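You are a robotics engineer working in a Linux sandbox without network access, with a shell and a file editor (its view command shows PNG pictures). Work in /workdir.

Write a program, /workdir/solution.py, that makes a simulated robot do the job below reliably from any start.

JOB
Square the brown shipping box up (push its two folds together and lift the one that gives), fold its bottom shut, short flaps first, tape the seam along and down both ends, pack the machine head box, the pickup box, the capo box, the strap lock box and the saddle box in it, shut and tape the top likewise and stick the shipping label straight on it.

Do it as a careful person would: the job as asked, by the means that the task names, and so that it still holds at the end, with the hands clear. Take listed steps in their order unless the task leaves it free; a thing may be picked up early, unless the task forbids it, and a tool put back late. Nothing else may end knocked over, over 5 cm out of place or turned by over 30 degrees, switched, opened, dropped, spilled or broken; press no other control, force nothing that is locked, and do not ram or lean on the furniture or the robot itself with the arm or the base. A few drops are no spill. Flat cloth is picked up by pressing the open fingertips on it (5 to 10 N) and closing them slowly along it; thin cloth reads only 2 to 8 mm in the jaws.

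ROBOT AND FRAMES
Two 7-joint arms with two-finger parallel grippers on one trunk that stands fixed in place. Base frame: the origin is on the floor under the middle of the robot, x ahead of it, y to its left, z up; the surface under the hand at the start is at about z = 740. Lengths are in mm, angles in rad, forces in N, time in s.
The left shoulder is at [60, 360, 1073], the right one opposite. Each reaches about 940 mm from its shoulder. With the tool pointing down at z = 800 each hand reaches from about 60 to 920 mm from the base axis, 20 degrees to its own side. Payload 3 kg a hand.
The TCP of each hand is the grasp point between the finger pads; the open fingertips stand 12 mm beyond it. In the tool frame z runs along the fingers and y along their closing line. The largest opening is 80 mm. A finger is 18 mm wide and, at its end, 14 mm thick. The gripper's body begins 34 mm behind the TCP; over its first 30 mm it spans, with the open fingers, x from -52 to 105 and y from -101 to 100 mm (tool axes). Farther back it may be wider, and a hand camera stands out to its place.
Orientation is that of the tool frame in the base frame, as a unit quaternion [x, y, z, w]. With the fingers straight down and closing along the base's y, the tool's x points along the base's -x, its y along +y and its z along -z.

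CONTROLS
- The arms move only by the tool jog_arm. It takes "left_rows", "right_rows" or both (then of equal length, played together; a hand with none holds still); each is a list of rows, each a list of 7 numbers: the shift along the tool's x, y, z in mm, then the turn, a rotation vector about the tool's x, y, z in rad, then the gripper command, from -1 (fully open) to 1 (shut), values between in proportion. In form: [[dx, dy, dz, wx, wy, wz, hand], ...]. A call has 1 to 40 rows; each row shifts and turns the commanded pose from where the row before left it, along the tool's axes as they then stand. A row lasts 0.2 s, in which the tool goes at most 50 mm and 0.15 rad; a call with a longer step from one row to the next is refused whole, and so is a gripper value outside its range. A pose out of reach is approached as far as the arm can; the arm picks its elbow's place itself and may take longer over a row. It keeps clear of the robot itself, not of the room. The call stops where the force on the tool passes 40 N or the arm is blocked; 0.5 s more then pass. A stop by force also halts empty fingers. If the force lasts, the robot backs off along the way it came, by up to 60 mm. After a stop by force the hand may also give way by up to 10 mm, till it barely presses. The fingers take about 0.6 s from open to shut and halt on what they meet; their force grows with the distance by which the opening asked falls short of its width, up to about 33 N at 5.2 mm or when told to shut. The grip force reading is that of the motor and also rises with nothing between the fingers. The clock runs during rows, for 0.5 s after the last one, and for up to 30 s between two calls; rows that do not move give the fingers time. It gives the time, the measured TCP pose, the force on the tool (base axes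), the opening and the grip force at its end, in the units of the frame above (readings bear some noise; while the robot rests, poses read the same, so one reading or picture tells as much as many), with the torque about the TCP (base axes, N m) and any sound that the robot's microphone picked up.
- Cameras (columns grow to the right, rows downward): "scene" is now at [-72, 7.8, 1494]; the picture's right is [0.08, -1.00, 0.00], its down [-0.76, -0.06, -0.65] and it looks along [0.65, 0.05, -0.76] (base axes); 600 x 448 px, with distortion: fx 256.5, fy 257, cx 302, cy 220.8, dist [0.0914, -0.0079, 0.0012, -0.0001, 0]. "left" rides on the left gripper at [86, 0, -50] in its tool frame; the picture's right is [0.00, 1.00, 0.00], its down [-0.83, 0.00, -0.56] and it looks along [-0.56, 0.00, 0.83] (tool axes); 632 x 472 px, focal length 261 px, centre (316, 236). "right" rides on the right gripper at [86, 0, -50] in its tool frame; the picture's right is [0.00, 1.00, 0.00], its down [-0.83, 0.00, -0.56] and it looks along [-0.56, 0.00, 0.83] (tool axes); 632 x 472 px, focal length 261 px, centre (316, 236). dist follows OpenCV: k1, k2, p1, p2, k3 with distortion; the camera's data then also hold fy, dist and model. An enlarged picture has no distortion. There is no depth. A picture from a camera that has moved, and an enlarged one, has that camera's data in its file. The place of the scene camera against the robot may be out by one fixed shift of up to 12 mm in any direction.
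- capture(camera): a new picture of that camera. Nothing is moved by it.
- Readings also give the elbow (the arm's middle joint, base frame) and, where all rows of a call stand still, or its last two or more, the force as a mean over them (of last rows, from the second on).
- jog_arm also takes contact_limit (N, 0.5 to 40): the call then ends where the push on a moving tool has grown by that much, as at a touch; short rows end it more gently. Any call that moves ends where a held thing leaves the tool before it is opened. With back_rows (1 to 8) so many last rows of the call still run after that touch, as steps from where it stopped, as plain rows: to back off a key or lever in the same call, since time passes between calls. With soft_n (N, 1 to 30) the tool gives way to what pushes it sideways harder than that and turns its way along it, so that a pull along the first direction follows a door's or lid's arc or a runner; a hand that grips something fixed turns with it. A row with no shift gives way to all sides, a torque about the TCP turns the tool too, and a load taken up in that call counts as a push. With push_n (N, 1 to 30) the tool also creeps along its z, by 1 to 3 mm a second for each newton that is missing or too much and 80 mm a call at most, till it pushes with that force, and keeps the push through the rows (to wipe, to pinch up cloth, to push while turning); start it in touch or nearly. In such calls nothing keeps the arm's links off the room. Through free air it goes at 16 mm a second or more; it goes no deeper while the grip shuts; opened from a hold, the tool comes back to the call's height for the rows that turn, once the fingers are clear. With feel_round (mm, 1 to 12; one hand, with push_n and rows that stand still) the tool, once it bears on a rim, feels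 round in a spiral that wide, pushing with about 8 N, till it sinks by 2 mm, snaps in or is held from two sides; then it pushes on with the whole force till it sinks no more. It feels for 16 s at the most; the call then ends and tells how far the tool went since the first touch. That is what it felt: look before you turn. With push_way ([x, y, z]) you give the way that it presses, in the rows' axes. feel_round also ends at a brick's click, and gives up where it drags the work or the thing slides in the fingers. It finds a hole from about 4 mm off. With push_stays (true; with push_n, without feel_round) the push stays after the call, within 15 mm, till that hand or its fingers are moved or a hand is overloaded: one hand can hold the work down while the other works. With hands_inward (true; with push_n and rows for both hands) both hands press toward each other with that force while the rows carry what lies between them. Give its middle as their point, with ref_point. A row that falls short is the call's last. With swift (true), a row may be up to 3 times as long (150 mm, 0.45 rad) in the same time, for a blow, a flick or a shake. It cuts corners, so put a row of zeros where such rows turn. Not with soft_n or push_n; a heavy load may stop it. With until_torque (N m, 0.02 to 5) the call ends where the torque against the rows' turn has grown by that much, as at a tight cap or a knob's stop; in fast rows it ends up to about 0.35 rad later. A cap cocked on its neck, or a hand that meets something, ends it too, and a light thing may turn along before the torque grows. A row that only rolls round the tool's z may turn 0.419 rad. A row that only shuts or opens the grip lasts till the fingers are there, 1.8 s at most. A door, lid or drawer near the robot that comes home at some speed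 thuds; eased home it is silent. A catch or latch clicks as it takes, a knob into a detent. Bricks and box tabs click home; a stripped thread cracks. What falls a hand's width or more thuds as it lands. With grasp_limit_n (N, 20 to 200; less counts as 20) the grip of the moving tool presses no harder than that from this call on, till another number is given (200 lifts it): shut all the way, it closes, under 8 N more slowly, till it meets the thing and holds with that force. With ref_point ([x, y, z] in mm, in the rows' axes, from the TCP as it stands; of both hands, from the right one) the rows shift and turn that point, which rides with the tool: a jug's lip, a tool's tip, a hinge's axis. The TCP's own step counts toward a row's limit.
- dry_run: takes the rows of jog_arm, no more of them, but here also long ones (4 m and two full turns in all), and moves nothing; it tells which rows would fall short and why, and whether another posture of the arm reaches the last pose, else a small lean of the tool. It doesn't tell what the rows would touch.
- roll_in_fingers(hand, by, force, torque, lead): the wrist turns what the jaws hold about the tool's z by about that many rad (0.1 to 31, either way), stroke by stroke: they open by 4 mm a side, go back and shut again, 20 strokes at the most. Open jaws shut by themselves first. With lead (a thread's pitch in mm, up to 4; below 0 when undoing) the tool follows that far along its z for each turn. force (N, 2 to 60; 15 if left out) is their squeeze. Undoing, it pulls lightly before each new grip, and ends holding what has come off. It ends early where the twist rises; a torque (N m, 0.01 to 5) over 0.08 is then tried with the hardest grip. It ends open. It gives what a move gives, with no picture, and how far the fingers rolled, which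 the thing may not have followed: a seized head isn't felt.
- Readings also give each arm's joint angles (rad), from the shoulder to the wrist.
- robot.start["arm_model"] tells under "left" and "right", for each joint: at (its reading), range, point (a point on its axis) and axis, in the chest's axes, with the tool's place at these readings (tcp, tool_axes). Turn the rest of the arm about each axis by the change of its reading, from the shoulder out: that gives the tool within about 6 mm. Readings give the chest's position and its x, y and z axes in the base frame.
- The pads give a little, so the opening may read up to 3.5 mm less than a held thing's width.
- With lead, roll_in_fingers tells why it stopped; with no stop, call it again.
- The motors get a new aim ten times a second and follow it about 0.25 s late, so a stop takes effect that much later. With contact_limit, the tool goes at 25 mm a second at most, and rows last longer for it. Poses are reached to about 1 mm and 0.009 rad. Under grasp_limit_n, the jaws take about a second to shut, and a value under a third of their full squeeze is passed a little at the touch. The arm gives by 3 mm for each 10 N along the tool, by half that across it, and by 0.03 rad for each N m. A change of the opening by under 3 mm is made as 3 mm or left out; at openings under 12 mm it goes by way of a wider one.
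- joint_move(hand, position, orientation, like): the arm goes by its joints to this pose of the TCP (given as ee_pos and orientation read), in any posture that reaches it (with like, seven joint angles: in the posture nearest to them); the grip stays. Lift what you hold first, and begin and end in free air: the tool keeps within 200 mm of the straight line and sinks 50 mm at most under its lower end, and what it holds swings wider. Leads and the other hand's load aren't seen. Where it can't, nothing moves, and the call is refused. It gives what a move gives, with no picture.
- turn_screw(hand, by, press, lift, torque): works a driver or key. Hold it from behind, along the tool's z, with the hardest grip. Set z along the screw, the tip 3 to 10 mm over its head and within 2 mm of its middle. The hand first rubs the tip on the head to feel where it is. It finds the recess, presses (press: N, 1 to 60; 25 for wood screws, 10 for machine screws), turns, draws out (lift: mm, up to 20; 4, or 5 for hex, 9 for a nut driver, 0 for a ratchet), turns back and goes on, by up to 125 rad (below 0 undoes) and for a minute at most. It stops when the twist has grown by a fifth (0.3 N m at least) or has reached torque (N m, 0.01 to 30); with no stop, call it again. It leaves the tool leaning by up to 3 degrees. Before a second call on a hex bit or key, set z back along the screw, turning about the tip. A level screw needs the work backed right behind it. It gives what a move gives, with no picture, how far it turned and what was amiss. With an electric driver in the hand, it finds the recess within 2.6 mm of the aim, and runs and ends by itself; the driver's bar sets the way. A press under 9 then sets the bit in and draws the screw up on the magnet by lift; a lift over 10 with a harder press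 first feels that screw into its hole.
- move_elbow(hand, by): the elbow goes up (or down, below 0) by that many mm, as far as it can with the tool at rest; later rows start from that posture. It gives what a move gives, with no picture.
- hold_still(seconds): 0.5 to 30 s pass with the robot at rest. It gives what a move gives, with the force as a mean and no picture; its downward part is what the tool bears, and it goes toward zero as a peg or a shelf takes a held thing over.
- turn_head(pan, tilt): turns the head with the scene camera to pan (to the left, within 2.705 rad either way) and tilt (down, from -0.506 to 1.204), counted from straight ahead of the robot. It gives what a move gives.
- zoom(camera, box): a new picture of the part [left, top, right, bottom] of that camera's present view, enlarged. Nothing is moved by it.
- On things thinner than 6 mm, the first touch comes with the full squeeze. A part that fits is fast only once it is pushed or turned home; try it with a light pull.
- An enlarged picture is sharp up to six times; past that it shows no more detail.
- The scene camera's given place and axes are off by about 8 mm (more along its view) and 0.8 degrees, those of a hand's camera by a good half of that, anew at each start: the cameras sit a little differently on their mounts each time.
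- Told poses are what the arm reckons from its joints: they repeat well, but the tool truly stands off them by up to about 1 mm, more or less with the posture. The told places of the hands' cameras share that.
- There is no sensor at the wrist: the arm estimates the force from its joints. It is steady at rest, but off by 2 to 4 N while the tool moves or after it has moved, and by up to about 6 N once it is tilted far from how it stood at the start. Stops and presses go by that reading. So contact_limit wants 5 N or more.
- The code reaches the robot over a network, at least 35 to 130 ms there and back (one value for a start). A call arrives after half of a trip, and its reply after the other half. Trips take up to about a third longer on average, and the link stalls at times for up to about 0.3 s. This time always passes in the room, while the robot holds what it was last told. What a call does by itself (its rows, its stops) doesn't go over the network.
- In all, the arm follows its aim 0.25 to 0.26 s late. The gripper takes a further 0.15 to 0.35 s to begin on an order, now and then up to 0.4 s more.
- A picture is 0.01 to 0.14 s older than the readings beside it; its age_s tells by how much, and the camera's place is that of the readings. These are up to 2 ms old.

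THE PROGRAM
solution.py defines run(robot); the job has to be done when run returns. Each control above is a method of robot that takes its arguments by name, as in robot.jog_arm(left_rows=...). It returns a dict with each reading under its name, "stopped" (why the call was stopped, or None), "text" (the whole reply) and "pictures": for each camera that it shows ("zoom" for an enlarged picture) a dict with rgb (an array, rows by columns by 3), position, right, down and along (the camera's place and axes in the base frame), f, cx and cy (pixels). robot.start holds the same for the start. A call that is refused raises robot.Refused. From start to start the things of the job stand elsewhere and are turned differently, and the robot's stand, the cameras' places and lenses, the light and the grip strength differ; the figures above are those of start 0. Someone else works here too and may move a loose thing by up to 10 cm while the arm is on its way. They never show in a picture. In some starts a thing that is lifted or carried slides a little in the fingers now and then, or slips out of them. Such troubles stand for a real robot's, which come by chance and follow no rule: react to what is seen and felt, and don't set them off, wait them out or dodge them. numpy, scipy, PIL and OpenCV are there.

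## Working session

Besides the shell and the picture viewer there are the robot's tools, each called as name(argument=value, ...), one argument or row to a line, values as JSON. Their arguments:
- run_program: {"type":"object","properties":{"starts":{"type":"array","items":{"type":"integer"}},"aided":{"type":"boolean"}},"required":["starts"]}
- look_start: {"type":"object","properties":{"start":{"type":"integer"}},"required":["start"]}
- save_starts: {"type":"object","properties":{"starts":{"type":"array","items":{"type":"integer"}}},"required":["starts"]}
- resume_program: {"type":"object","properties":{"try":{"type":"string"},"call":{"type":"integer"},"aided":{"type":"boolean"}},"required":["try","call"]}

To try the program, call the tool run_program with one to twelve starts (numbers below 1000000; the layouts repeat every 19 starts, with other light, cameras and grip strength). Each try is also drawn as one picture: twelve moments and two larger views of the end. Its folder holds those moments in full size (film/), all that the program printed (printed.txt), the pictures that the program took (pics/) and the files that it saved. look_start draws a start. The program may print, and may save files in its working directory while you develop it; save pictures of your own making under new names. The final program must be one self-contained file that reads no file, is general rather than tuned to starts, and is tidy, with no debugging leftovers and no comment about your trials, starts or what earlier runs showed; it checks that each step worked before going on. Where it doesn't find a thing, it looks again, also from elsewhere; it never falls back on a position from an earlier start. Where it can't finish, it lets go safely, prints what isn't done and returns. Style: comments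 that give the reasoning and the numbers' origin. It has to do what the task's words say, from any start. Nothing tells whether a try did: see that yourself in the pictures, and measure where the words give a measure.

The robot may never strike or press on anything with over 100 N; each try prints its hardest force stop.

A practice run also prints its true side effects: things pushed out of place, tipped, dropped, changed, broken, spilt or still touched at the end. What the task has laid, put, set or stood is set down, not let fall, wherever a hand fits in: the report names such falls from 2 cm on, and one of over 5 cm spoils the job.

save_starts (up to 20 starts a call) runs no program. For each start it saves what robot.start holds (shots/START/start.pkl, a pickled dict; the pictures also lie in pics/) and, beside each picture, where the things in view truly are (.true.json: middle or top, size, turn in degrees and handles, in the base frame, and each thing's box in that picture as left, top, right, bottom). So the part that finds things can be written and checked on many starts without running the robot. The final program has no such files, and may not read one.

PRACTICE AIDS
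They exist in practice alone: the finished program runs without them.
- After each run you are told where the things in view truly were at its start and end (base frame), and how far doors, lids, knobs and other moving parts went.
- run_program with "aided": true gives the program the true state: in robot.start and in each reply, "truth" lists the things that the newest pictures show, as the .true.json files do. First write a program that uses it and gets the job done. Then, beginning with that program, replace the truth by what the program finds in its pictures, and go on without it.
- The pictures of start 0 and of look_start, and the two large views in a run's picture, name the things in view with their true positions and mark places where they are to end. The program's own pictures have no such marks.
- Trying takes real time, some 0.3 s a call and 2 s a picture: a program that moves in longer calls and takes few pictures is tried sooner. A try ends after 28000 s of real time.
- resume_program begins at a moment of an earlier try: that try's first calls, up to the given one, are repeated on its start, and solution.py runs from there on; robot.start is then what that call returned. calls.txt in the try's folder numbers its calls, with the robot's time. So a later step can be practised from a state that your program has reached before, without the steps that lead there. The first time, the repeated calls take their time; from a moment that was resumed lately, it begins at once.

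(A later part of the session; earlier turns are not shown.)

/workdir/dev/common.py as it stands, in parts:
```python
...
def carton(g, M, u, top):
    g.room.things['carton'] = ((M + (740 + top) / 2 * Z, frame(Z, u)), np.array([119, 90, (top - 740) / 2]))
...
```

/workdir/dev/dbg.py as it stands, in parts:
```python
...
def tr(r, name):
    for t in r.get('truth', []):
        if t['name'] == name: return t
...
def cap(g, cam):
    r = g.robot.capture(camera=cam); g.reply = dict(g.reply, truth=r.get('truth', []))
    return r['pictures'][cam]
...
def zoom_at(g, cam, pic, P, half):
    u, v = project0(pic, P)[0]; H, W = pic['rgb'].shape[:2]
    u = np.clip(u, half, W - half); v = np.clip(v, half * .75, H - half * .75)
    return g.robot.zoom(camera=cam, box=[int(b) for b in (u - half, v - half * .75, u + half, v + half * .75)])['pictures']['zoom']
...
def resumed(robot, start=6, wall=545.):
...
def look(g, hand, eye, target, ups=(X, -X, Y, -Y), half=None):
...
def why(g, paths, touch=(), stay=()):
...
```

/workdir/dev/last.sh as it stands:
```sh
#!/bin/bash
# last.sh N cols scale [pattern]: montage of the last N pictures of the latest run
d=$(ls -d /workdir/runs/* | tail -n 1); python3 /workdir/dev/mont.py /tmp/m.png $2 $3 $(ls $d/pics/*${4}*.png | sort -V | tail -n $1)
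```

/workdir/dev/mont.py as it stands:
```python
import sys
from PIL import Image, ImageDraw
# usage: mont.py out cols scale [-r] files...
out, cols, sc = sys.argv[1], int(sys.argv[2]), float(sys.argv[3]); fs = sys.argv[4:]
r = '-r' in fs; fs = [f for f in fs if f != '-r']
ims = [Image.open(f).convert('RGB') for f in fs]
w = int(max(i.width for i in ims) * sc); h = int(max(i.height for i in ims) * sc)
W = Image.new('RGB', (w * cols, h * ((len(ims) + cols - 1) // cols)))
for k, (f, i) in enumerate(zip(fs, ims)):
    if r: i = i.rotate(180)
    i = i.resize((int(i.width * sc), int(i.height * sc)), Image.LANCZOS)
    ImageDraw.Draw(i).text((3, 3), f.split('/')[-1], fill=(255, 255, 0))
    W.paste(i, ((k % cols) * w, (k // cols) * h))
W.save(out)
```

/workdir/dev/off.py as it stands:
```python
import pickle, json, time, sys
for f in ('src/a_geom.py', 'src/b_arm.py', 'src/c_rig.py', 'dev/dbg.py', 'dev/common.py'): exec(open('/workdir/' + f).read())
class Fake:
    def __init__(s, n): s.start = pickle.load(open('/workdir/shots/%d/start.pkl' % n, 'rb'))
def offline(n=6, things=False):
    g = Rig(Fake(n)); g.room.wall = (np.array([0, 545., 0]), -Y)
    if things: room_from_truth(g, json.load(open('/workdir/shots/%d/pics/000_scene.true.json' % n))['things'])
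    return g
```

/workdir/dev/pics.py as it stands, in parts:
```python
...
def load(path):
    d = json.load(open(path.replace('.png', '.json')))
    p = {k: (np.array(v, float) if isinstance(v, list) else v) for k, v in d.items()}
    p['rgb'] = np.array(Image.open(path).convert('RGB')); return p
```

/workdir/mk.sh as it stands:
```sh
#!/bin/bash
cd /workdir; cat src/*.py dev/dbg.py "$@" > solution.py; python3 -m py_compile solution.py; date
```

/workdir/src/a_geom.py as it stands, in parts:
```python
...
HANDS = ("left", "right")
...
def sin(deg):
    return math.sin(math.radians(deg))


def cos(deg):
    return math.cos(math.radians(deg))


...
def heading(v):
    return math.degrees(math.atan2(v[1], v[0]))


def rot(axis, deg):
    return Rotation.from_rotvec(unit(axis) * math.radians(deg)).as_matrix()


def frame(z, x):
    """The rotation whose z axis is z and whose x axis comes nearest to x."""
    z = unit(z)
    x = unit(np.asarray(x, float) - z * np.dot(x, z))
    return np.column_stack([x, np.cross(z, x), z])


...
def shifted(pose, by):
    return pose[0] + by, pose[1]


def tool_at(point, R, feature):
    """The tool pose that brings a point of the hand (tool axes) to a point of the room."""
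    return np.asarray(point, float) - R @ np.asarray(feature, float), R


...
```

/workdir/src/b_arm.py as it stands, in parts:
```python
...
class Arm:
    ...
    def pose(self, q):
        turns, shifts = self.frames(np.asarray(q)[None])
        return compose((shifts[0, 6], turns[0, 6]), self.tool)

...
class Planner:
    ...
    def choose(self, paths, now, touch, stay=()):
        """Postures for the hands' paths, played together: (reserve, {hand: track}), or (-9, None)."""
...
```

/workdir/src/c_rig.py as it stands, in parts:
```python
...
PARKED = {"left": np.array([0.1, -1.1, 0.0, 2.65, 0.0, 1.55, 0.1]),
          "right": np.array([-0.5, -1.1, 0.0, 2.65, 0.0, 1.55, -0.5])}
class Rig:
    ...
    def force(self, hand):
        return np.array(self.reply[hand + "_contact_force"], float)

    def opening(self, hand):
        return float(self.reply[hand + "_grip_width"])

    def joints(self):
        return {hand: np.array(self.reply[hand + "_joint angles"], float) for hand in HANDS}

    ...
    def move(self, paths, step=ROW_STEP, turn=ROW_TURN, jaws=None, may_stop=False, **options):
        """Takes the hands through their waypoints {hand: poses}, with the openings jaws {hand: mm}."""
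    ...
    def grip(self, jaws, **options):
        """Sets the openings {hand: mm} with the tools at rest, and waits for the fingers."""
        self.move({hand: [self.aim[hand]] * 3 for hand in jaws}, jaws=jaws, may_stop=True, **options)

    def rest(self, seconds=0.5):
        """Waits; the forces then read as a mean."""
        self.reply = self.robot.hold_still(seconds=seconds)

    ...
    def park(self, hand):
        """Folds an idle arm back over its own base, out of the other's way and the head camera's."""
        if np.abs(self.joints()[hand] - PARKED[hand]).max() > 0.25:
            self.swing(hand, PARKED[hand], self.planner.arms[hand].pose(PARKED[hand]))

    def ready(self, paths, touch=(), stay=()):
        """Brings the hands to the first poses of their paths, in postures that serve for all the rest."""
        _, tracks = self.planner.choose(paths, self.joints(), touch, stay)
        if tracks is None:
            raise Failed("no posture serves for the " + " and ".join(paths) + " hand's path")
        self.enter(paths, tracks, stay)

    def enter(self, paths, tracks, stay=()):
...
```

View /tmp/m.png

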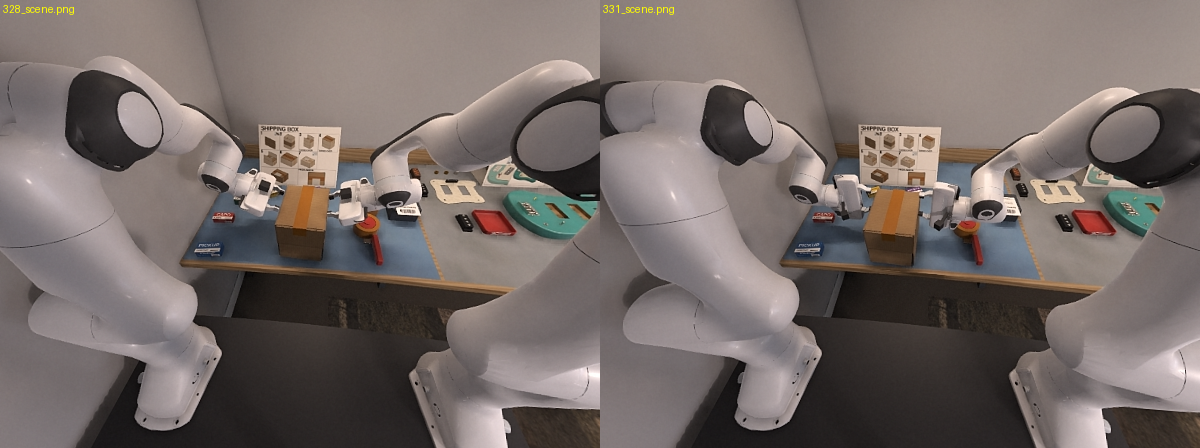

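```bash
cd /workdir; cat > dev/e22.py <<'EOF'
def run(robot):
    g = resumed(robot)
    M = np.array([525, 60.5, 0]); u = rot(Z, -3.4) @ X; v = np.cross(Z, u); carton(g, M, u, 932)
    def clamp(side, roll, gap, z, pitch, dy=0):
        o = side * v; T = rot(v, roll); pt = pitch * cos(roll) * abs(cos(roll))
        R = T @ frame(-cos(pt) * o - sin(pt) * Z, -Z)
        return M + dy * Y + z * Z + (89.6 + gap + 12 * cos(pt) + 9 * abs(sin(pt))) * o + 12 * sin(pt) * (T @ Z), R
    P = lambda *seq: {'left': [clamp(1, *s) for s in seq], 'right': [clamp(-1, *s) for s in seq]}
    def st(tag):
        g.rest(); cap(g, 'scene'); t = [t for t in g.reply['truth'] if 'shipping box' in t['name'] and 'inside' not in t['name']]
        print(tag, 'L', g.pose('left')[0], g.force('left'), 'R', g.pose('right')[0], g.force('right'), [(k['name'][19:], k['centre'][2]) for k in t][:2])
    for pitch in (20, 8):
      for gap in (-3, -6):
        g.move(P((0, 10, 878, pitch))); st('free')
        g.move(P((0, gap, 878, pitch)), step=4); st('clamp %d %d' % (pitch, gap))
        g.move(P((0, gap, 884, pitch)), step=2); st('  +6')
        g.move(P((0, gap, 896, pitch)), step=3); st('  +18')
        g.move(P((0, gap, 878, pitch)), step=3); st('  0')
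EOF
./mk.sh dev/common.py dev/e22.py
```

```text
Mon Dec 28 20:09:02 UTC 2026
```

resume_program(
  try="045_start6",
  call=264,
  aided=true,
)

```text
start 6: the program ran to its end; ended at 445 s after 60 calls; force stops 0; side effects: post carton is still touched; post carton back is still touched; picture: runs/046_start6/film.png
truly, at the start (base frame, mm): brown shipping box middle [535.0, 171.0, 742.0], turned -90.0 degrees; machine head box middle [726.0, 376.0, 759.0], turned -90.0 degrees; brown shipping box inside top [490.0, 171.0, 829.0], turned -90.0 degrees; pickup box middle [411.0, 440.0, 758.0], turned -83.0 degrees; capo box middle [594.0, 447.0, 754.0], turned -87.0 degrees; strap lock box middle [798.0, 248.0, 755.0], turned -62.0 degrees; saddle box middle [821.0, 36.0, 752.0], turned -68.0 degrees; shipping label middle [680.0, -380.0, 815.0], turned -90.0 degrees; brown shipping box back wall middle [535.0, -1.0, 752.0], turned to 178.0 degrees (shut 90.0, open 0.0); red tape gun middle [548.0, -216.0, 769.0], turned 2.0 degrees; brown shipping box back bottom flap middle [441.0, -1.0, 752.0], turned to 0.0 degrees (shut 90.0, open 0.0); brown shipping box back top flap middle [629.0, -1.0, 752.0], turned to 0.0 degrees (shut 90.0, open 0.0); brown shipping box left bottom flap middle [445.0, 200.0, 749.0], turned to 0.0 degrees (shut 90.0, open 0.0); brown shipping box front bottom flap middle [441.0, 171.0, 742.0], turned to 0.0 degrees (shut 90.0, open 0.0); brown shipping box left wall middle [535.0, 200.0, 749.0], turned to 2.0 degrees (shut 90.0, open 0.0); brown shipping box front top flap middle [629.0, 171.0, 742.0], turned to 0.0 degrees (shut 90.0, open 0.0)
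truly, at the end (base frame, mm): brown shipping box middle [521.0, -27.0, 877.0], turned -3.0 degrees; machine head box middle [726.0, 376.0, 759.0], turned -90.0 degrees; brown shipping box inside top [526.0, 61.0, 922.0], turned -3.0 degrees; pickup box middle [411.0, 440.0, 758.0], turned -83.0 degrees; capo box middle [594.0, 447.0, 754.0], turned -87.0 degrees; strap lock box middle [798.0, 248.0, 755.0], turned -62.0 degrees; saddle box middle [821.0, 36.0, 752.0], turned -68.0 degrees; shipping label middle [680.0, -380.0, 815.0], turned -90.0 degrees; brown shipping box back wall middle [532.0, 148.0, 877.0], turned to 90.1 degrees (shut 90.0, open 0.0); brown shipping box front bottom flap middle [524.0, 17.0, 928.0], turned to 90.1 degrees (shut 90.0, open 0.0); brown shipping box back bottom flap middle [529.0, 105.0, 928.0], turned to 90.1 degrees (shut 90.0, open 0.0); brown shipping box back top flap middle [532.0, 148.0, 783.0], turned to 0.5 degrees (shut 90.0, open 0.0); brown shipping box front top flap middle [521.0, -26.0, 783.0], turned to 1.2 degrees (shut 90.0, open 0.0); brown shipping box left bottom flap middle [453.0, 65.0, 924.0], turned to 89.8 degrees (shut 90.0, open 0.0); brown shipping box left wall middle [410.0, 68.0, 877.0], turned to 89.9 degrees (shut 90.0, open 0.0); brown shipping box left top flap middle [409.0, 68.0, 787.0], turned to -1.0 degrees (shut 90.0, open 0.0)
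truly, parts that move: brown shipping box back wall turns from 90 (shut) to 0 (open) degrees: 178 at the start, 90.1 to 178 on the way, 90.1 at the end; brown shipping box back bottom flap turns from 90 (shut) to 0 (open) degrees: 0 at the start, 0 to 90.2 on the way, 90.1 at the end; brown shipping box back top flap turns from 90 (shut) to 0 (open) degrees: 0 at the start, 0 to 0.7 on the way, 0.5 at the end; brown shipping box left bottom flap turns from 90 (shut) to 0 (open) degrees: 0 at the start, 0 to 89.9 on the way, 89.8 at the end; brown shipping box front bottom flap turns from 90 (shut) to 0 (open) degrees: 0 at the start, 0 to 90.2 on the way, 90.1 at the end; brown shipping box left wall turns from 90 (shut) to 0 (open) degrees: 2 at the start, 2 to 89.9 on the way, 89.9 at the end; brown shipping box front top flap turns from 90 (shut) to 0 (open) degrees: 0 at the start, 0 to 1.2 on the way, 1.2 at the end; brown shipping box left top flap turns from 90 (shut) to 0 (open) degrees: -1 at the start, -1 to -1 on the way, -1 at the end
free L [532.  174.2 882.2] [-0.6  1.4  0.2] R [517.5 -53.8 882.4] [ 0.6 -0.2  1.7] [('', 877.0), ('back wall', 877.0)]
clamp 20 -3 L [531.7 164.2 882.3] [-0.4  7.4  0.1] R [519.1 -43.1 882.1] [-0.7 -7.6  0.1] [('', 877.0), ('back wall', 877.0)]
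  +6 L [532.2 164.3 887.8] [-0.2  7.7 -0.1] R [519.2 -42.9 888.6] [ 0.6 -7.8  0.9] [('', 877.0), ('back wall', 877.0)]
  +18 L [531.9 164.5 900.2] [0.4 8.  0.4] R [519.2 -43.  899.6] [-0.3 -6.4  1.1] [('', 877.0), ('back wall', 877.0)]
  0 L [532.2 164.6 882.2] [0.9 9.1 0.5] R [518.9 -42.8 882.4] [-0.9 -6.9  1.4] [('', 877.0), ('back wall', 877.0)]
free L [532.  174.3 882.2] [-0.1  1.9  0.1] R [518.1 -53.4 882.1] [ 0.  -0.9  1. ] [('', 877.0), ('back wall', 877.0)]
clamp 20 -6 L [533.  164.5 882.3] [-0.1 15.   0. ] R [519.7 -42.4 882.4] [ -1.2 -12.8   1.1] [('', 877.0), ('back wall', 877.0)]
  +6 L [532.5 164.5 888.3] [ 0.9 15.3 -0.4] R [520.3 -42.6 888. ] [ -0.7 -13.    1.1] [('', 877.0), ('back wall', 877.0)]
  +18 L [532.7 164.6 900.4] [ 0.7 14.7 -1.1] R [520.2 -42.6 900.2] [  0.2 -12.9   0.6] [('', 877.0), ('back wall', 877.0)]
  0 L [532.6 164.4 882.5] [ 0.3 13.5 -1.2] R [519.8 -42.8 882.8] [ -0.7 -10.4   2. ] [('', 877.0), ('back wall', 877.0)]
free L [532.3 173.5 880.1] [-1.5  1.9 -0.9] R [517.8 -52.1 880.5] [ 0.3 -1.6  1.6] [('', 877.0), ('back wall', 877.0)]
clamp 8 -3 L [531.8 163.  880.1] [-0.9  9.3 -0.1] R [519.  -41.9 880.2] [-0.6 -7.9  3. ] [('', 877.0), ('back wall', 877.0)]
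  +6 L [531.5 163.4 885.4] [ 0.3  9.7 -1.5] R [519.4 -41.8 885.9] [-1.1 -8.6 -1.4] [('', 883.0), ('back wall', 883.0)]
  +18 L [531.8 162.9 898.2] [-0.1  9.2 -1.1] R [519.  -42.  897.9] [-0.1 -7.1 -0.5] [('', 895.0), ('back wall', 895.0)]
  0 L [531.8 163.  880.2] [-0.1  9.5  0.2] R [518.7 -42.1 880.3] [ 1.2 -8.2  3. ] [('', 877.0), ('back wall', 877.0)]
free L [531.8 173.2 880.3] [ 0.7  2.3 -0.6] R [517.6 -52.1 880. ] [ 0.5 -1.5  0.6] [('', 877.0), ('back wall', 877.0)]
clamp 8 -6 L [532.2 162.9 880.2] [-0.2 14.6  0.1] R [519.4 -41.8 880.7] [ -1.  -13.1   3.8] [('', 877.0), ('back wall', 877.0)]
  +6 L [532.1 163.3 885.8] [ 0.8 14.5 -1.5] R [519.8 -41.7 885.8] [ -0.8 -13.1   0.5] [('', 883.0), ('back wall', 883.0)]
  +18 L [532.1 163.4 898. ] [ 0.8 14.6 -1.9] R [519.8 -41.7 898. ] [  0.6 -13.4  -0.9] [('', 895.0), ('back wall', 895.0)]
  0 L [532.9 163.4 880.3] [ 1.8 14.8  0.8] R [520.  -41.6 880.5] [  0.1 -13.6   3.2] [('', 877.0), ('back wall', 877.0)]
```

```bash
cd /workdir
python3 - <<'EOF'
import json
t=json.load(open('shots/6/pics/000_scene.true.json'))['things']
for k in t: print({a:b for a,b in k.items() if a not in('box',)})
EOF
```

```text
{'name': 'brown shipping box', 'centre': [535.0, 171.0, 742.0], 'size': [230.0, 101.0, 4.0], 'yaw': -90.0, 'tilt': 0, 'foot_top_z': [740.0, 743.0]}
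{'name': 'machine head box', 'centre': [726.0, 376.0, 759.0], 'size': [110.0, 50.0, 38.0], 'yaw': -90.0, 'tilt': 0, 'foot_top_z': [740.0, 778.0]}
{'name': 'brown shipping box inside', 'top': [490.0, 171.0, 829.0], 'size': [218.0, 160.0], 'yaw': -90.0}
{'name': 'pickup box', 'centre': [411.0, 440.0, 758.0], 'size': [96.0, 48.0, 36.0], 'yaw': -83.0, 'tilt': 0, 'foot_top_z': [740.0, 776.0]}
{'name': 'capo box', 'centre': [594.0, 447.0, 754.0], 'size': [90.0, 40.0, 28.0], 'yaw': -87.0, 'tilt': 0, 'foot_top_z': [740.0, 768.0]}
{'name': 'strap lock box', 'centre': [798.0, 248.0, 755.0], 'size': [70.0, 42.0, 30.0], 'yaw': -62.0, 'tilt': 0, 'foot_top_z': [740.0, 770.0]}
{'name': 'saddle box', 'centre': [821.0, 36.0, 752.0], 'size': [80.0, 44.0, 25.0], 'yaw': -68.0, 'tilt': 0, 'foot_top_z': [740.0, 765.0]}
{'name': 'shipping label', 'centre': [680.0, -380.0, 815.0], 'size': [92.0, 114.0, 0.0], 'yaw': -90.0, 'tilt': 0, 'foot_top_z': [814.0, 816.0]}
{'name': 'brown shipping box back wall', 'centre': [535.0, -1.0, 752.0], 'moves': 'turns', 'axis': [-1.0, 0.0, 0.0], 'pivot': [535.0, -116.0, 750.0], 'now': 178.0, 'shut_open': [90.0, 0.0]}
{'name': 'red tape gun', 'centre': [548.0, -216.0, 769.0], 'size': [307.0, 125.0, 58.0], 'yaw': 2.0, 'tilt': 0, 'foot_top_z': [740.0, 798.0], 'handles': [[456.0, -237.0, 769.0]]}
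{'name': 'brown shipping box back bottom flap', 'centre': [441.0, -1.0, 752.0], 'handles': [[405.0, -38.0, 752.0]], 'moves': 'turns', 'axis': [0.0, -1.0, 0.0], 'pivot': [484.0, -1.0, 752.0], 'now': 0.0, 'shut_open': [90.0, 0.0]}
{'name': 'brown shipping box back top flap', 'centre': [629.0, -1.0, 752.0], 'handles': [[665.0, -1.0, 752.0]], 'moves': 'turns', 'axis': [0.0, 1.0, 0.0], 'pivot': [586.0, -1.0, 752.0], 'now': 0.0, 'shut_open': [90.0, 0.0]}
{'name': 'brown shipping box left bottom flap', 'centre': [445.0, 200.0, 749.0], 'handles': [[409.0, 172.0, 750.0]], 'moves': 'turns', 'axis': [0.0, -1.0, 0.03], 'pivot': [488.0, 200.0, 749.0], 'now': 0.0, 'shut_open': [90.0, 0.0]}
{'name': 'brown shipping box front bottom flap', 'centre': [441.0, 171.0, 742.0], 'handles': [[405.0, 208.0, 742.0]], 'moves': 'turns', 'axis': [0.0, 1.0, 0.0], 'pivot': [484.0, 171.0, 742.0], 'now': 0.0, 'shut_open': [90.0, 0.0]}
{'name': 'brown shipping box left wall', 'centre': [535.0, 200.0, 749.0], 'moves': 'turns', 'axis': [-1.0, 0.0, 0.0], 'pivot': [535.0, 114.0, 750.0], 'now': 2.0, 'shut_open': [90.0, 0.0]}
{'name': 'brown shipping box front top flap', 'centre': [629.0, 171.0, 742.0], 'handles': [[665.0, 171.0, 742.0]], 'moves': 'turns', 'axis': [0.0, -1.0, 0.0], 'pivot': [586.0, 171.0, 742.0], 'now': 0.0, 'shut_open': [90.0, 0.0]}
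```

```bash
cd /workdir; cat > dev/layouts.py <<'EOF'
import json, glob, numpy as np, cv2
def things(n):
    out = {}
    for f in sorted(glob.glob('/workdir/shots/%d/pics/*.true.json' % n)):
        for t in json.load(open(f))['things']: out.setdefault(t['name'], t)
    return out
if __name__ == '__main__':
    S = 0.26; W, H = int(1200 * S), int(900 * S); tiles = []
    for n in range(19):
        T = things(n); im = np.full((H, W, 3), 255, np.uint8)
        px = lambda p: (int((620 - p[1]) * S), int((1080 - p[0]) * S))
        for x in range(200, 1100, 200): cv2.line(im, px((x, 620)), px((x, -580)), (225, 225, 225))
        for y in range(-400, 601, 200): cv2.line(im, px((0, y)), px((1100, y)), (225, 225, 225) if y else (170, 170, 170))
        for name, t in T.items():
            if 'size' not in t or 'yaw' not in t or 'inside' in name: continue
            c = np.array(t['centre'][:2], float); s = np.array(t['size'][:2]) / 2; a = np.radians(t['yaw']); R = np.array([[np.cos(a), -np.sin(a)], [np.sin(a), np.cos(a)]])
            if name == 'brown shipping box': c = c + R @ [86, 0]; s = np.array([201, 137])
            col = (0, 90, 160) if name == 'brown shipping box' else (0, 0, 255) if 'gun' in name else (0, 150, 0) if name.endswith(' box') else (255, 0, 0) if 'label' in name else (90, 90, 90)
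            cv2.polylines(im, [np.array([px(c + R @ (s * k)) for k in ((1, 1), (1, -1), (-1, -1), (-1, 1))])], True, col)
            if 'gun' in name: cv2.circle(im, px(c + R @ [36, 8.5]), int(54 * S), col)
        cv2.putText(im, str(n), (3, 14), 0, 0.5, (0, 0, 0)); cv2.rectangle(im, (0, 0), (W - 1, H - 1), (0, 0, 0)); tiles.append(im)
    tiles.append(tiles[0] * 0 + 255)
    cv2.imwrite('/tmp/m.png', np.vstack([np.hstack(tiles[i:i + 5]) for i in range(0, 20, 5)]))
EOF
python3 dev/layouts.py
```

```text
(no output)
```

View /tmp/m.png

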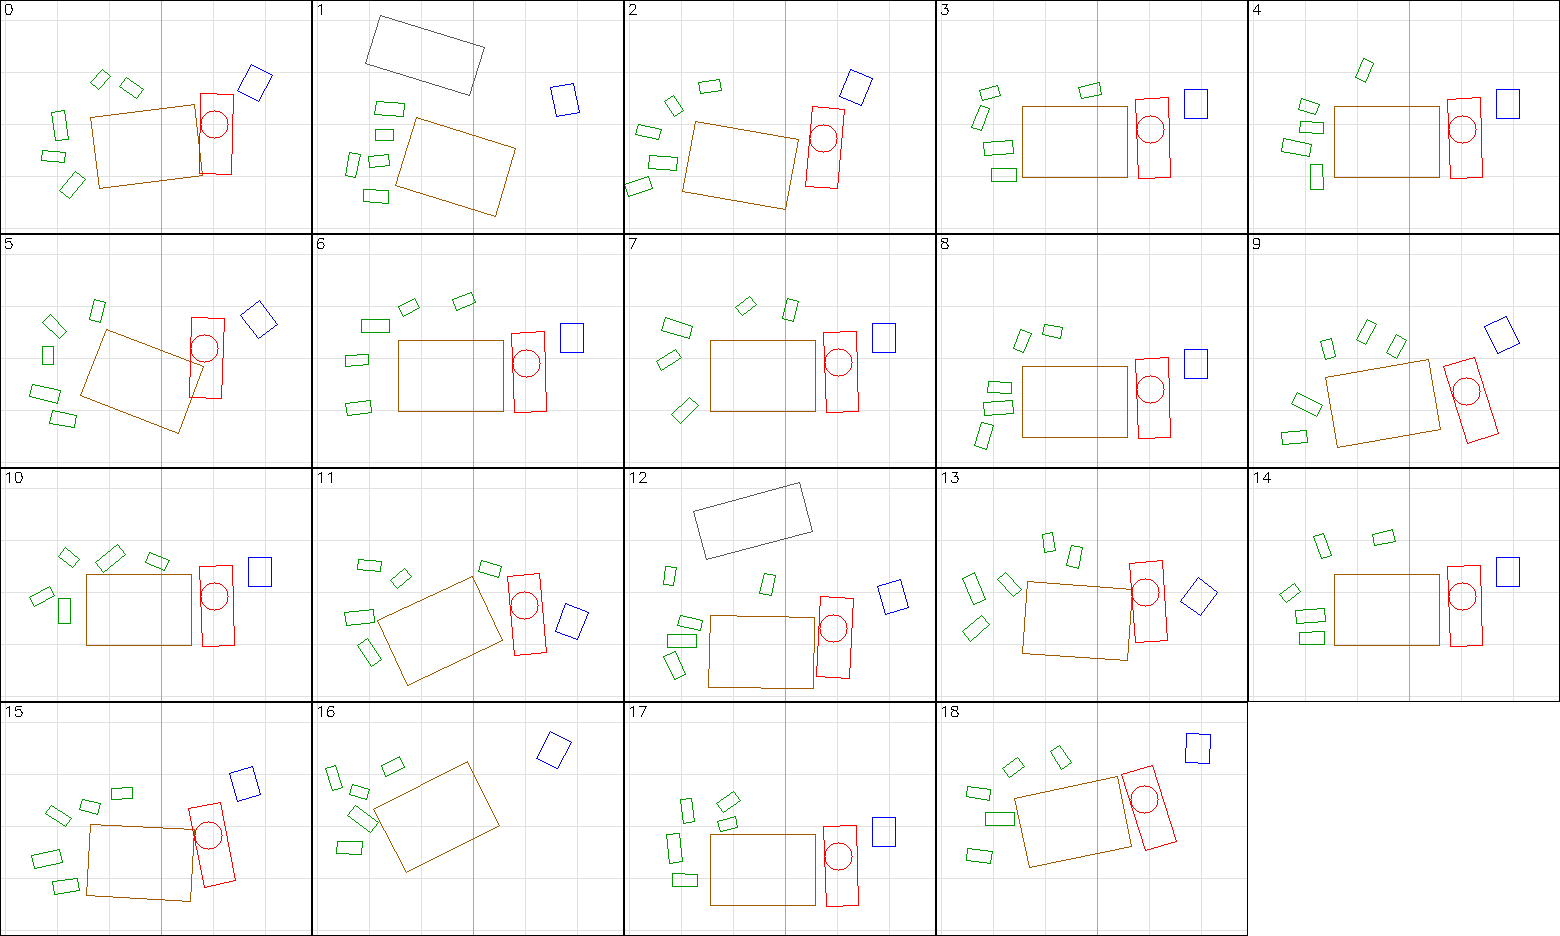

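```bash
cd /workdir; cat > dev/e23.py <<'EOF'
def run(robot):
    g = resumed(robot)
    M = np.array([525, 60.5, 0]); u = rot(Z, -3.4) @ X; v = np.cross(Z, u); carton(g, M, u, 932)
    C = np.array([680, -380, 815.]); f = X
    del g.room.things['shipping label']; g.room.things['feeder'] = ((C + 26 * f - 38 * Z, np.eye(3)), np.array([55, 55, 37.]))
    def tips(p, pitch, f=f):
        R = frame(cos(pitch) * f - sin(pitch) * Z, np.cross(Z, f) * side)
        return tool_at(p, R, [0, 0, 12])
    T0 = C - 41 * f
    def peel(s, a): return tips(T0 + (12 + s - (s + 12) * cos(a)) * f + (s + 12) * sin(a) * Z, max(a, 35))
    for side in (-1, 1):
        path = [shifted(tips(T0, 35), -50 * f + 60 * Z), shifted(tips(T0, 35), -40 * f), tips(T0, 35), peel(10, 35), peel(30, 50), peel(60, 60), peel(90, 60), shifted(peel(90, 60), 60 * Z)]
        spare, tracks = g.planner.choose({'right': path}, g.joints(), ['feeder']); print(side, spare)
        if tracks is not None: break
        why(g, {'right': path}, ['feeder'])
    g.enter({'right': path}, tracks)
    sc = cap(g, 'scene')
    def st(tag):
        g.rest(); cap(g, 'right'); t = tr(g.reply, 'shipping label')
        print(tag, g.force('right'), g.opening('right'), t and {k: t[k] for k in ('centre', 'yaw', 'tilt', 'foot_top_z')})
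    g.move({'right': path[1:2]}, jaws={'right': 30}); st('before')
    g.move({'right': path[2:3]}, step=10); st('at')
    g.grip({'right': 0}); st('pinched')
    for k in (3, 4, 5, 6, 7): g.move({'right': [path[k]]}, step=4, turn=0.05); st('peel %d' % k)
    zoom_at(g, 'scene', sc, g.pose('right')[0], 50)
EOF
./mk.sh dev/common.py dev/e23.py
```

```text
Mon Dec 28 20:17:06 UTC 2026
```

resume_program(
  try="045_start6",
  call=260,
  aided=true,
)

```text
start 6: the program crashed; ended at 385 s after 0 calls; force stops 0; side effects: none; picture: runs/047_start6/film.png
truly, at the start (base frame, mm): brown shipping box middle [535.0, 171.0, 742.0], turned -90.0 degrees; machine head box middle [726.0, 376.0, 759.0], turned -90.0 degrees; brown shipping box inside top [490.0, 171.0, 829.0], turned -90.0 degrees; pickup box middle [411.0, 440.0, 758.0], turned -83.0 degrees; capo box middle [594.0, 447.0, 754.0], turned -87.0 degrees; strap lock box middle [798.0, 248.0, 755.0], turned -62.0 degrees; saddle box middle [821.0, 36.0, 752.0], turned -68.0 degrees; shipping label middle [680.0, -380.0, 815.0], turned -90.0 degrees; brown shipping box back wall middle [535.0, -1.0, 752.0], turned to 178.0 degrees (shut 90.0, open 0.0); red tape gun middle [548.0, -216.0, 769.0], turned 2.0 degrees; brown shipping box back bottom flap middle [441.0, -1.0, 752.0], turned to 0.0 degrees (shut 90.0, open 0.0); brown shipping box back top flap middle [629.0, -1.0, 752.0], turned to 0.0 degrees (shut 90.0, open 0.0); brown shipping box left bottom flap middle [445.0, 200.0, 749.0], turned to 0.0 degrees (shut 90.0, open 0.0); brown shipping box front bottom flap middle [441.0, 171.0, 742.0], turned to 0.0 degrees (shut 90.0, open 0.0); brown shipping box left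 wall middle [535.0, 200.0, 749.0], turned to 2.0 degrees (shut 90.0, open 0.0); brown shipping box front top flap middle [629.0, 171.0, 742.0], turned to 0.0 degrees (shut 90.0, open 0.0)
truly, at the end (base frame, mm): brown shipping box middle [519.0, -27.0, 877.0], turned -3.0 degrees; machine head box middle [726.0, 376.0, 759.0], turned -90.0 degrees; brown shipping box inside top [525.0, 61.0, 922.0], turned -3.0 degrees; pickup box middle [411.0, 440.0, 758.0], turned -83.0 degrees; capo box middle [594.0, 447.0, 754.0], turned -87.0 degrees; strap lock box middle [798.0, 248.0, 755.0], turned -62.0 degrees; saddle box middle [821.0, 36.0, 752.0], turned -68.0 degrees; shipping label middle [680.0, -380.0, 815.0], turned -90.0 degrees; brown shipping box left bottom flap middle [452.0, 65.0, 924.0], turned to 89.9 degrees (shut 90.0, open 0.0); brown shipping box back bottom flap middle [527.0, 105.0, 928.0], turned to 90.2 degrees (shut 90.0, open 0.0); brown shipping box left wall middle [408.0, 68.0, 877.0], turned to 89.9 degrees (shut 90.0, open 0.0); brown shipping box back wall middle [530.0, 149.0, 877.0], turned to 90.1 degrees (shut 90.0, open 0.0)
truly, parts that move: brown shipping box back wall turns from 90 (shut) to 0 (open) degrees: 178 at the start, 90.1 to 178 on the way, 90.1 at the end; brown shipping box back bottom flap turns from 90 (shut) to 0 (open) degrees: 0 at the start, 0 to 90.2 on the way, 90.2 at the end; brown shipping box back top flap turns from 90 (shut) to 0 (open) degrees: 0 at the start, 0 to 0 on the way, 0 at the end; brown shipping box left bottom flap turns from 90 (shut) to 0 (open) degrees: 0 at the start, 0 to 89.9 on the way, 89.9 at the end; brown shipping box front bottom flap turns from 90 (shut) to 0 (open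) degrees: 0 at the start, 0 to 0 on the way, 0 at the end; brown shipping box left wall turns from 90 (shut) to 0 (open) degrees: 2 at the start, 2 to 89.9 on the way, 89.9 at the end; brown shipping box front top flap turns from 90 (shut) to 0 (open) degrees: 0 at the start, 0 to 0 on the way, 0 at the end
-1 -9
   why right reserve -0.9 (joint 5 margin 0.01 at wp 1) clearance 39 at wp 2, nearest top 24 [ 1.5  1.1 -1.3  2.5  2.7  0.8 -3.3]
   why right reserve -0.9 (joint 5 margin 0.01 at wp 1) clearance 39 at wp 2, nearest top 24 [ 1.4 -1.4 -1.8  2.6 -2.7  0.8 -0.2]
   why mutual 229 at wp 1
1 -9
   why right reserve -0.9 (joint 5 margin 0.01 at wp 1) clearance 39 at wp 2, nearest top 24 [-1.6 -1.2  1.8  2.6  2.7  0.8 -0. ]
   why right reserve -0.9 (joint 5 margin 0.01 at wp 1) clearance 39 at wp 2, nearest top 24 [ 1.5  1.  -1.3  2.5  2.7  0.7 -0.3]
   why mutual 213 at wp 0
Traceback (most recent call last):
  File "solution.py", line 628, in run
    g.enter({'right': path}, tracks)
    ~~~~~~~^^^^^^^^^^^^^^^^^^^^^^^^^
  File "solution.py", line 478, in enter
    self.swing(hand, tracks[hand][0], paths[hand][0])
                     ~~~~~~^^^^^^
TypeError: 'NoneType' object is not subscriptable
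```

```bash
cd /workdir; cat > /tmp/o.py <<'EOF'
exec(open('/workdir/dev/off.py').read())
sys.path.insert(0, '/workdir/dev'); from layouts import things
for n in range(19):
    g = offline(n); T = things(n); t = T['shipping label']
    now = {h: PARKED[h] for h in HANDS}
    C = np.array(t['centre']); f = rot(Z, t['yaw']) @ Y
    g.room.things['feeder'] = ((C + 26 * f - 38 * Z, frame(Z, f)), np.array([55, 55, 37.]))
    if 'red tape gun' in T: k = T['red tape gun']; g.room.things['gun'] = ((np.array(k['centre']), rot(Z, k['yaw'])), np.array(k['size']) / 2)
    out = []
    for p0 in (35, 45, 55, 65):
      for side in (1, -1):
        tips = lambda p, pitch: tool_at(p, frame(cos(pitch) * f - sin(pitch) * Z, np.cross(Z, f) * side), [0, 0, 12])
        T0 = C - 41 * f
        peel = lambda s, a: tips(T0 + (12 + s - (s + 12) * cos(a)) * f + (s + 12) * sin(a) * Z, max(a, p0))
        path = [shifted(tips(T0, p0), -30 * f + 30 * Z), shifted(tips(T0, p0), -30 * f), tips(T0, p0), peel(10, 35), peel(30, 50), peel(60, 60), peel(90, 60)]
        out.append('%4.1f' % g.planner.choose({'right': path}, now, ['feeder'])[0])
    print(n, C, '%4.0f' % heading(f), *out)
EOF
time python3 /tmp/o.py
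```

```text
0 [ 761. -362.  815.]  -28 -9.0 -9.0 -9.0 -9.0  0.2  0.2  1.4  1.4
1 [ 696. -353.  815.]   11  0.4 -0.1  1.5  1.5  1.5  1.5  1.5  1.5
2 [ 744. -273.  815.]  -22 -9.0 -9.0 -9.0 -9.0  0.2  0.2  1.4  1.4
3 [ 680. -380.  815.]    0 -9.0 -9.0  1.5  1.5  1.5  1.5  1.5  1.5
4 [ 680. -380.  815.]    0 -9.0 -9.0  1.5  1.5  1.5  1.5  1.5  1.5
5 [ 750. -375.  815.]   38  1.5  1.5  1.5  1.5  1.5  1.5  1.5  1.5
6 [ 680. -380.  815.]    0 -9.0 -9.0  1.5  1.5  1.5  1.5  1.5  1.5
7 [ 680. -380.  815.]    0 -9.0 -9.0  1.5  1.5  1.5  1.5  1.5  1.5
8 [ 580. -380.  815.]    0 -9.0 -9.0  0.7  0.7  1.5  1.5  1.5  1.5
9 [ 691. -357.  815.]   25  1.5  0.6  1.5  1.5  1.5  1.5  1.5  1.5
10 [ 680. -380.  815.]    0 -9.0 -9.0  1.5  1.5  1.5  1.5  1.5  1.5
11 [ 489. -379.  815.]  -21 -0.2 -0.2  0.6  0.6  0.7  0.7  1.0  1.1
12 [ 584. -415.  815.]   16  1.5  0.9  1.5  1.3  1.5  1.5  1.5  1.5
13 [ 584. -392.  815.]  -36 -9.0 -9.0 -0.3 -0.3  0.6  0.6  1.5  1.5
14 [ 680. -380.  815.]    0 -9.0 -9.0  1.5  1.5  1.5  1.5  1.5  1.5
15 [ 764. -322.  815.]   17  1.4  0.6  1.5  1.5  1.5  1.5  1.5  1.5
16 [ 894. -311.  815.]  -27  0.7  1.5  1.2  1.5  1.4  1.5  1.3  1.5
17 [ 580. -380.  815.]    0 -9.0 -9.0  0.7  0.7  1.5  1.5  1.5  1.5
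18 [ 901. -388.  815.]   -2  1.1  1.5  1.4  1.4  1.5  1.5  1.5  1.5
real	0m12.108s
user	0m11.967s
sys	0m0.135s
```

```bash
cd /workdir; cat > dev/e23.py <<'EOF'
def run(robot):
    g = resumed(robot)
    M = np.array([525, 60.5, 0]); u = rot(Z, -3.4) @ X; v = np.cross(Z, u); carton(g, M, u, 932)
    C = np.array([680, -380, 815.]); f = X
    del g.room.things['shipping label']; g.room.things['feeder'] = ((C + 26 * f - 38 * Z, np.eye(3)), np.array([55, 55, 37.]))
    def tips(p, pitch, f=f):
        R = frame(cos(pitch) * f - sin(pitch) * Z, np.cross(Z, f) * side)
        return tool_at(p, R, [0, 0, 12])
    T0 = C - 43 * f
    def peel(s, a): return tips(T0 + (14 + s - (s + 14) * cos(a)) * f + (s + 14) * sin(a) * Z, 60)
    side = 1
    path = [shifted(tips(T0, 60), -40 * f + 60 * Z), shifted(tips(T0, 60), -40 * f), tips(T0, 60), peel(5, 35), peel(30, 50), peel(60, 60), peel(90, 60), shifted(peel(90, 60), 60 * Z)]
    g.ready({'right': path}, ['feeder'])
    look(g, 'left', [600, -130, 1000], C)
    def st(tag):
        g.rest(); pic = cap(g, 'left'); t = tr(g.reply, 'shipping label')
        print(tag, g.force('right'), g.opening('right'), t and {k: t[k] for k in ('centre', 'yaw', 'tilt', 'foot_top_z')})
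        zoom_at(g, 'left', pic, g.pose('right')[0] + 30 * f - 20 * Z, 100)
    g.move({'right': path[1:2]}, jaws={'right': 30})
    g.move({'right': path[2:3]}, step=10); st('at')
    g.grip({'right': 0}); st('pinched')
    for k in (3, 4, 5, 6, 7): g.move({'right': [path[k]]}, step=4, turn=0.05); st('peel %d' % k)
EOF
./mk.sh dev/common.py dev/e23.py
```

```text
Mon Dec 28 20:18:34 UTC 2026
```

resume_program(
  try="045_start6",
  call=260,
  aided=true,
)

```text
start 6: the program ran to its end; ended at 421 s after 35 calls; force stops 0; side effects: post label is still touched; picture: runs/048_start6/film.png
truly, at the start (base frame, mm): brown shipping box middle [535.0, 171.0, 742.0], turned -90.0 degrees; machine head box middle [726.0, 376.0, 759.0], turned -90.0 degrees; brown shipping box inside top [490.0, 171.0, 829.0], turned -90.0 degrees; pickup box middle [411.0, 440.0, 758.0], turned -83.0 degrees; capo box middle [594.0, 447.0, 754.0], turned -87.0 degrees; strap lock box middle [798.0, 248.0, 755.0], turned -62.0 degrees; saddle box middle [821.0, 36.0, 752.0], turned -68.0 degrees; shipping label middle [680.0, -380.0, 815.0], turned -90.0 degrees; brown shipping box back wall middle [535.0, -1.0, 752.0], turned to 178.0 degrees (shut 90.0, open 0.0); red tape gun middle [548.0, -216.0, 769.0], turned 2.0 degrees; brown shipping box back bottom flap middle [441.0, -1.0, 752.0], turned to 0.0 degrees (shut 90.0, open 0.0); brown shipping box back top flap middle [629.0, -1.0, 752.0], turned to 0.0 degrees (shut 90.0, open 0.0); brown shipping box left bottom flap middle [445.0, 200.0, 749.0], turned to 0.0 degrees (shut 90.0, open 0.0); brown shipping box front bottom flap middle [441.0, 171.0, 742.0], turned to 0.0 degrees (shut 90.0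, open 0.0); brown shipping box left wall middle [535.0, 200.0, 749.0], turned to 2.0 degrees (shut 90.0, open 0.0); brown shipping box front top flap middle [629.0, 171.0, 742.0], turned to 0.0 degrees (shut 90.0, open 0.0)
truly, at the end (base frame, mm): brown shipping box middle [519.0, -27.0, 877.0], turned -3.0 degrees; machine head box middle [726.0, 376.0, 759.0], turned -90.0 degrees; brown shipping box inside top [525.0, 61.0, 922.0], turned -3.0 degrees; pickup box middle [411.0, 440.0, 758.0], turned -83.0 degrees; capo box middle [594.0, 447.0, 754.0], turned -87.0 degrees; strap lock box middle [798.0, 248.0, 755.0], turned -62.0 degrees; shipping label middle [706.0, -380.0, 924.0], turned -90.0 degrees; label feeder middle [706.0, -380.0, 777.0], turned -90.0 degrees; red tape gun middle [548.0, -217.0, 769.0], turned 2.0 degrees; brown shipping box front bottom flap middle [522.0, 17.0, 928.0], turned to 90.2 degrees (shut 90.0, open 0.0); brown shipping box back bottom flap middle [527.0, 105.0, 928.0], turned to 90.2 degrees (shut 90.0, open 0.0); bass pickup middle [880.0, -520.0, 753.0], turned -90.0 degrees; brown shipping box left bottom flap middle [452.0, 65.0, 924.0], turned to 89.9 degrees (shut 90.0, open 0.0); bass pickup middle [660.0, -635.0, 753.0], turned -90.0 degrees; brown shipping box left wall middle [408.0, 68.0, 877.0], turned to 89.9 degrees (shut 90.0, open 0.0); brown shipping box left top flap middle [407.0, 68.0, 787.0], turned to -1.0 degrees (shut 90.0, open 0.0)
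truly, parts that move: brown shipping box back wall turns from 90 (shut) to 0 (open) degrees: 178 at the start, 90.1 to 178 on the way, 90.1 at the end; brown shipping box back bottom flap turns from 90 (shut) to 0 (open) degrees: 0 at the start, 0 to 90.2 on the way, 90.2 at the end; brown shipping box back top flap turns from 90 (shut) to 0 (open) degrees: 0 at the start, 0 to 0 on the way, 0 at the end; brown shipping box left bottom flap turns from 90 (shut) to 0 (open) degrees: 0 at the start, 0 to 89.9 on the way, 89.9 at the end; brown shipping box front bottom flap turns from 90 (shut) to 0 (open) degrees: 0 at the start, 0 to 90.2 on the way, 90.2 at the end; brown shipping box left wall turns from 90 (shut) to 0 (open) degrees: 2 at the start, 2 to 89.9 on the way, 89.9 at the end; brown shipping box front top flap turns from 90 (shut) to 0 (open) degrees: 0 at the start, 0 to 1.1 on the way, 1.1 at the end; brown shipping box left top flap turns from 90 (shut) to 0 (open) degrees: -1 at the start, -1 to -1 on the way, -1 at the end
at [-0.3 -0.7 -2.2] 30.0 {'centre': [680.0, -380.0, 815.0], 'yaw': -90.0, 'tilt': 0, 'foot_top_z': [814.0, 816.0]}
pinched [-4.3  1.3 13.7] 8.6 {'centre': [682.0, -380.0, 822.0], 'yaw': -90.0, 'tilt': 0, 'foot_top_z': [815.0, 830.0]}
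peel 3 [ 1.1  0.4 11.3] 3.0 {'centre': [685.0, -380.0, 828.0], 'yaw': -90.0, 'tilt': 0, 'foot_top_z': [815.0, 842.0]}
peel 4 [ 0.8 -0.6 -2. ] 0.3 {'centre': [693.0, -380.0, 837.0], 'yaw': -90.0, 'tilt': 16, 'foot_top_z': [815.0, 859.0]}
peel 5 [ 0.4  0.5 -1.2] 0.3 {'centre': [709.0, -380.0, 852.0], 'yaw': -90.0, 'tilt': 42, 'foot_top_z': [815.0, 889.0]}
peel 6 [-0.2 -0.2 -1.3] 0.3 {'centre': [709.0, -380.0, 865.0], 'yaw': -90.0, 'tilt': 69, 'foot_top_z': [815.0, 915.0]}
peel 7 [ 0.   1.3 -1.5] 0.3 {'centre': [706.0, -380.0, 924.0], 'yaw': -90.0, 'tilt': 67, 'foot_top_z': [872.0, 976.0]}
```

```bash
cd /workdir; dev/last.sh 7 4 0.55 zoom
```

```text
(no output)
```

View /tmp/m.png

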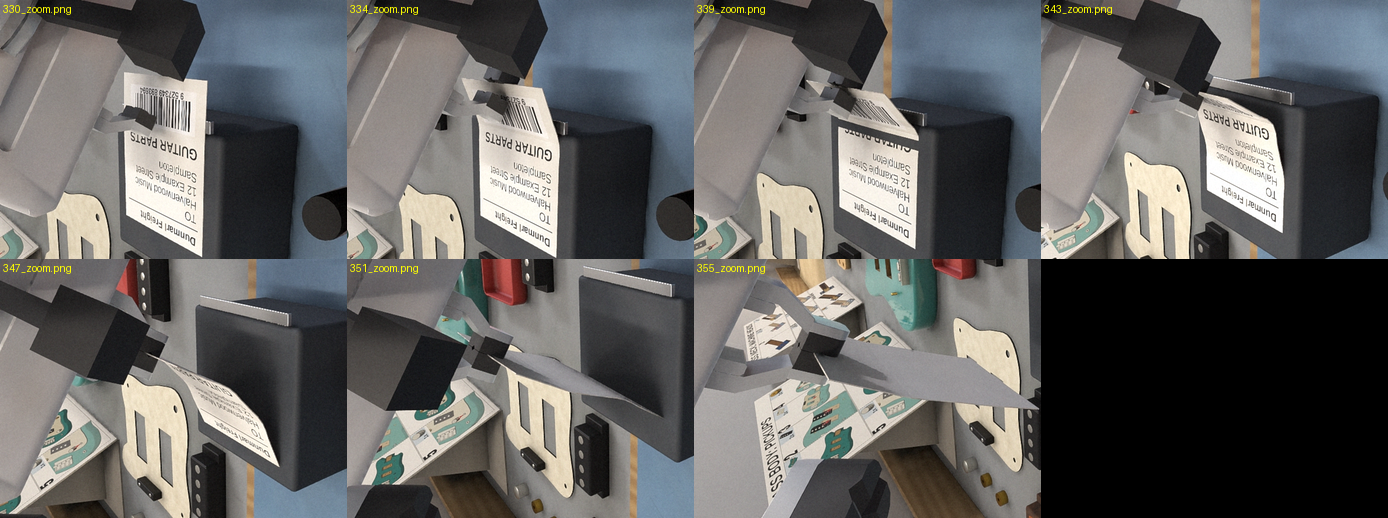

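```bash
cd /workdir; tail -1 runs/048_start6/calls.txt
cat > dev/e24.py <<'EOF'
def run(robot):
    g = resumed(robot); g.jaws['right'] = 0
    M = np.array([525, 60.5, 0]); u = rot(Z, -3.4) @ X; v = np.cross(Z, u); carton(g, M, u, 932)
    del g.room.things['shipping label']; g.planner.arms['right'].load = [(0, 0, 60, 55), (0, 0, 95, 50)]
    top = M + 931 * Z; f = u
    def lay(angles, pitch, lift=0):
        H = top + 57 * f + lift * Z - sum(28.5 * (cos(a) * f - sin(a) * Z) for a in angles)
        R = frame(cos(pitch) * f - sin(pitch) * Z, np.cross(Z, f))
        return tool_at(H, R, [0, 0, 12 + 13])
    path = [lay((56, 59, 60), 50, 70), lay((56, 59, 60), 50, 6), lay((56, 59, 60), 50, 0), lay((52, 42, 30), 55), lay((45, 25, 0), 60), lay((30, 0, 0), 62), lay((3, 0, 0), 65)]
    away = [shifted(path[-1], -8 * f - 3 * Z), shifted(path[-1], -35 * f + 3 * Z), shifted(path[-1], -45 * f + 70 * Z)]
    g.park('left'); g.ready({'right': path + away}, ['carton'])
    look(g, 'left', top + 230 * v + 110 * Z + 40 * u, top)
    def st(tag):
        g.rest(); pic = cap(g, 'left'); t = tr(g.reply, 'shipping label')
        print(tag, g.force('right'), g.opening('right'), t and {k: t[k] for k in ('centre', 'yaw', 'tilt', 'foot_top_z')})
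        zoom_at(g, 'left', pic, top + 25 * Z, 110)
    for k in range(1, 7): g.move({'right': [path[k]]}, step=10 if k == 1 else 4, turn=0.05); st('lay %d' % k)
    g.grip({'right': 20}); st('open')
    for p in away: g.move({'right': [p]}, step=5); st('away')
EOF
./mk.sh dev/common.py dev/e24.py
```

```text
295 420.7 s zoom
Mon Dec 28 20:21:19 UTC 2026
```

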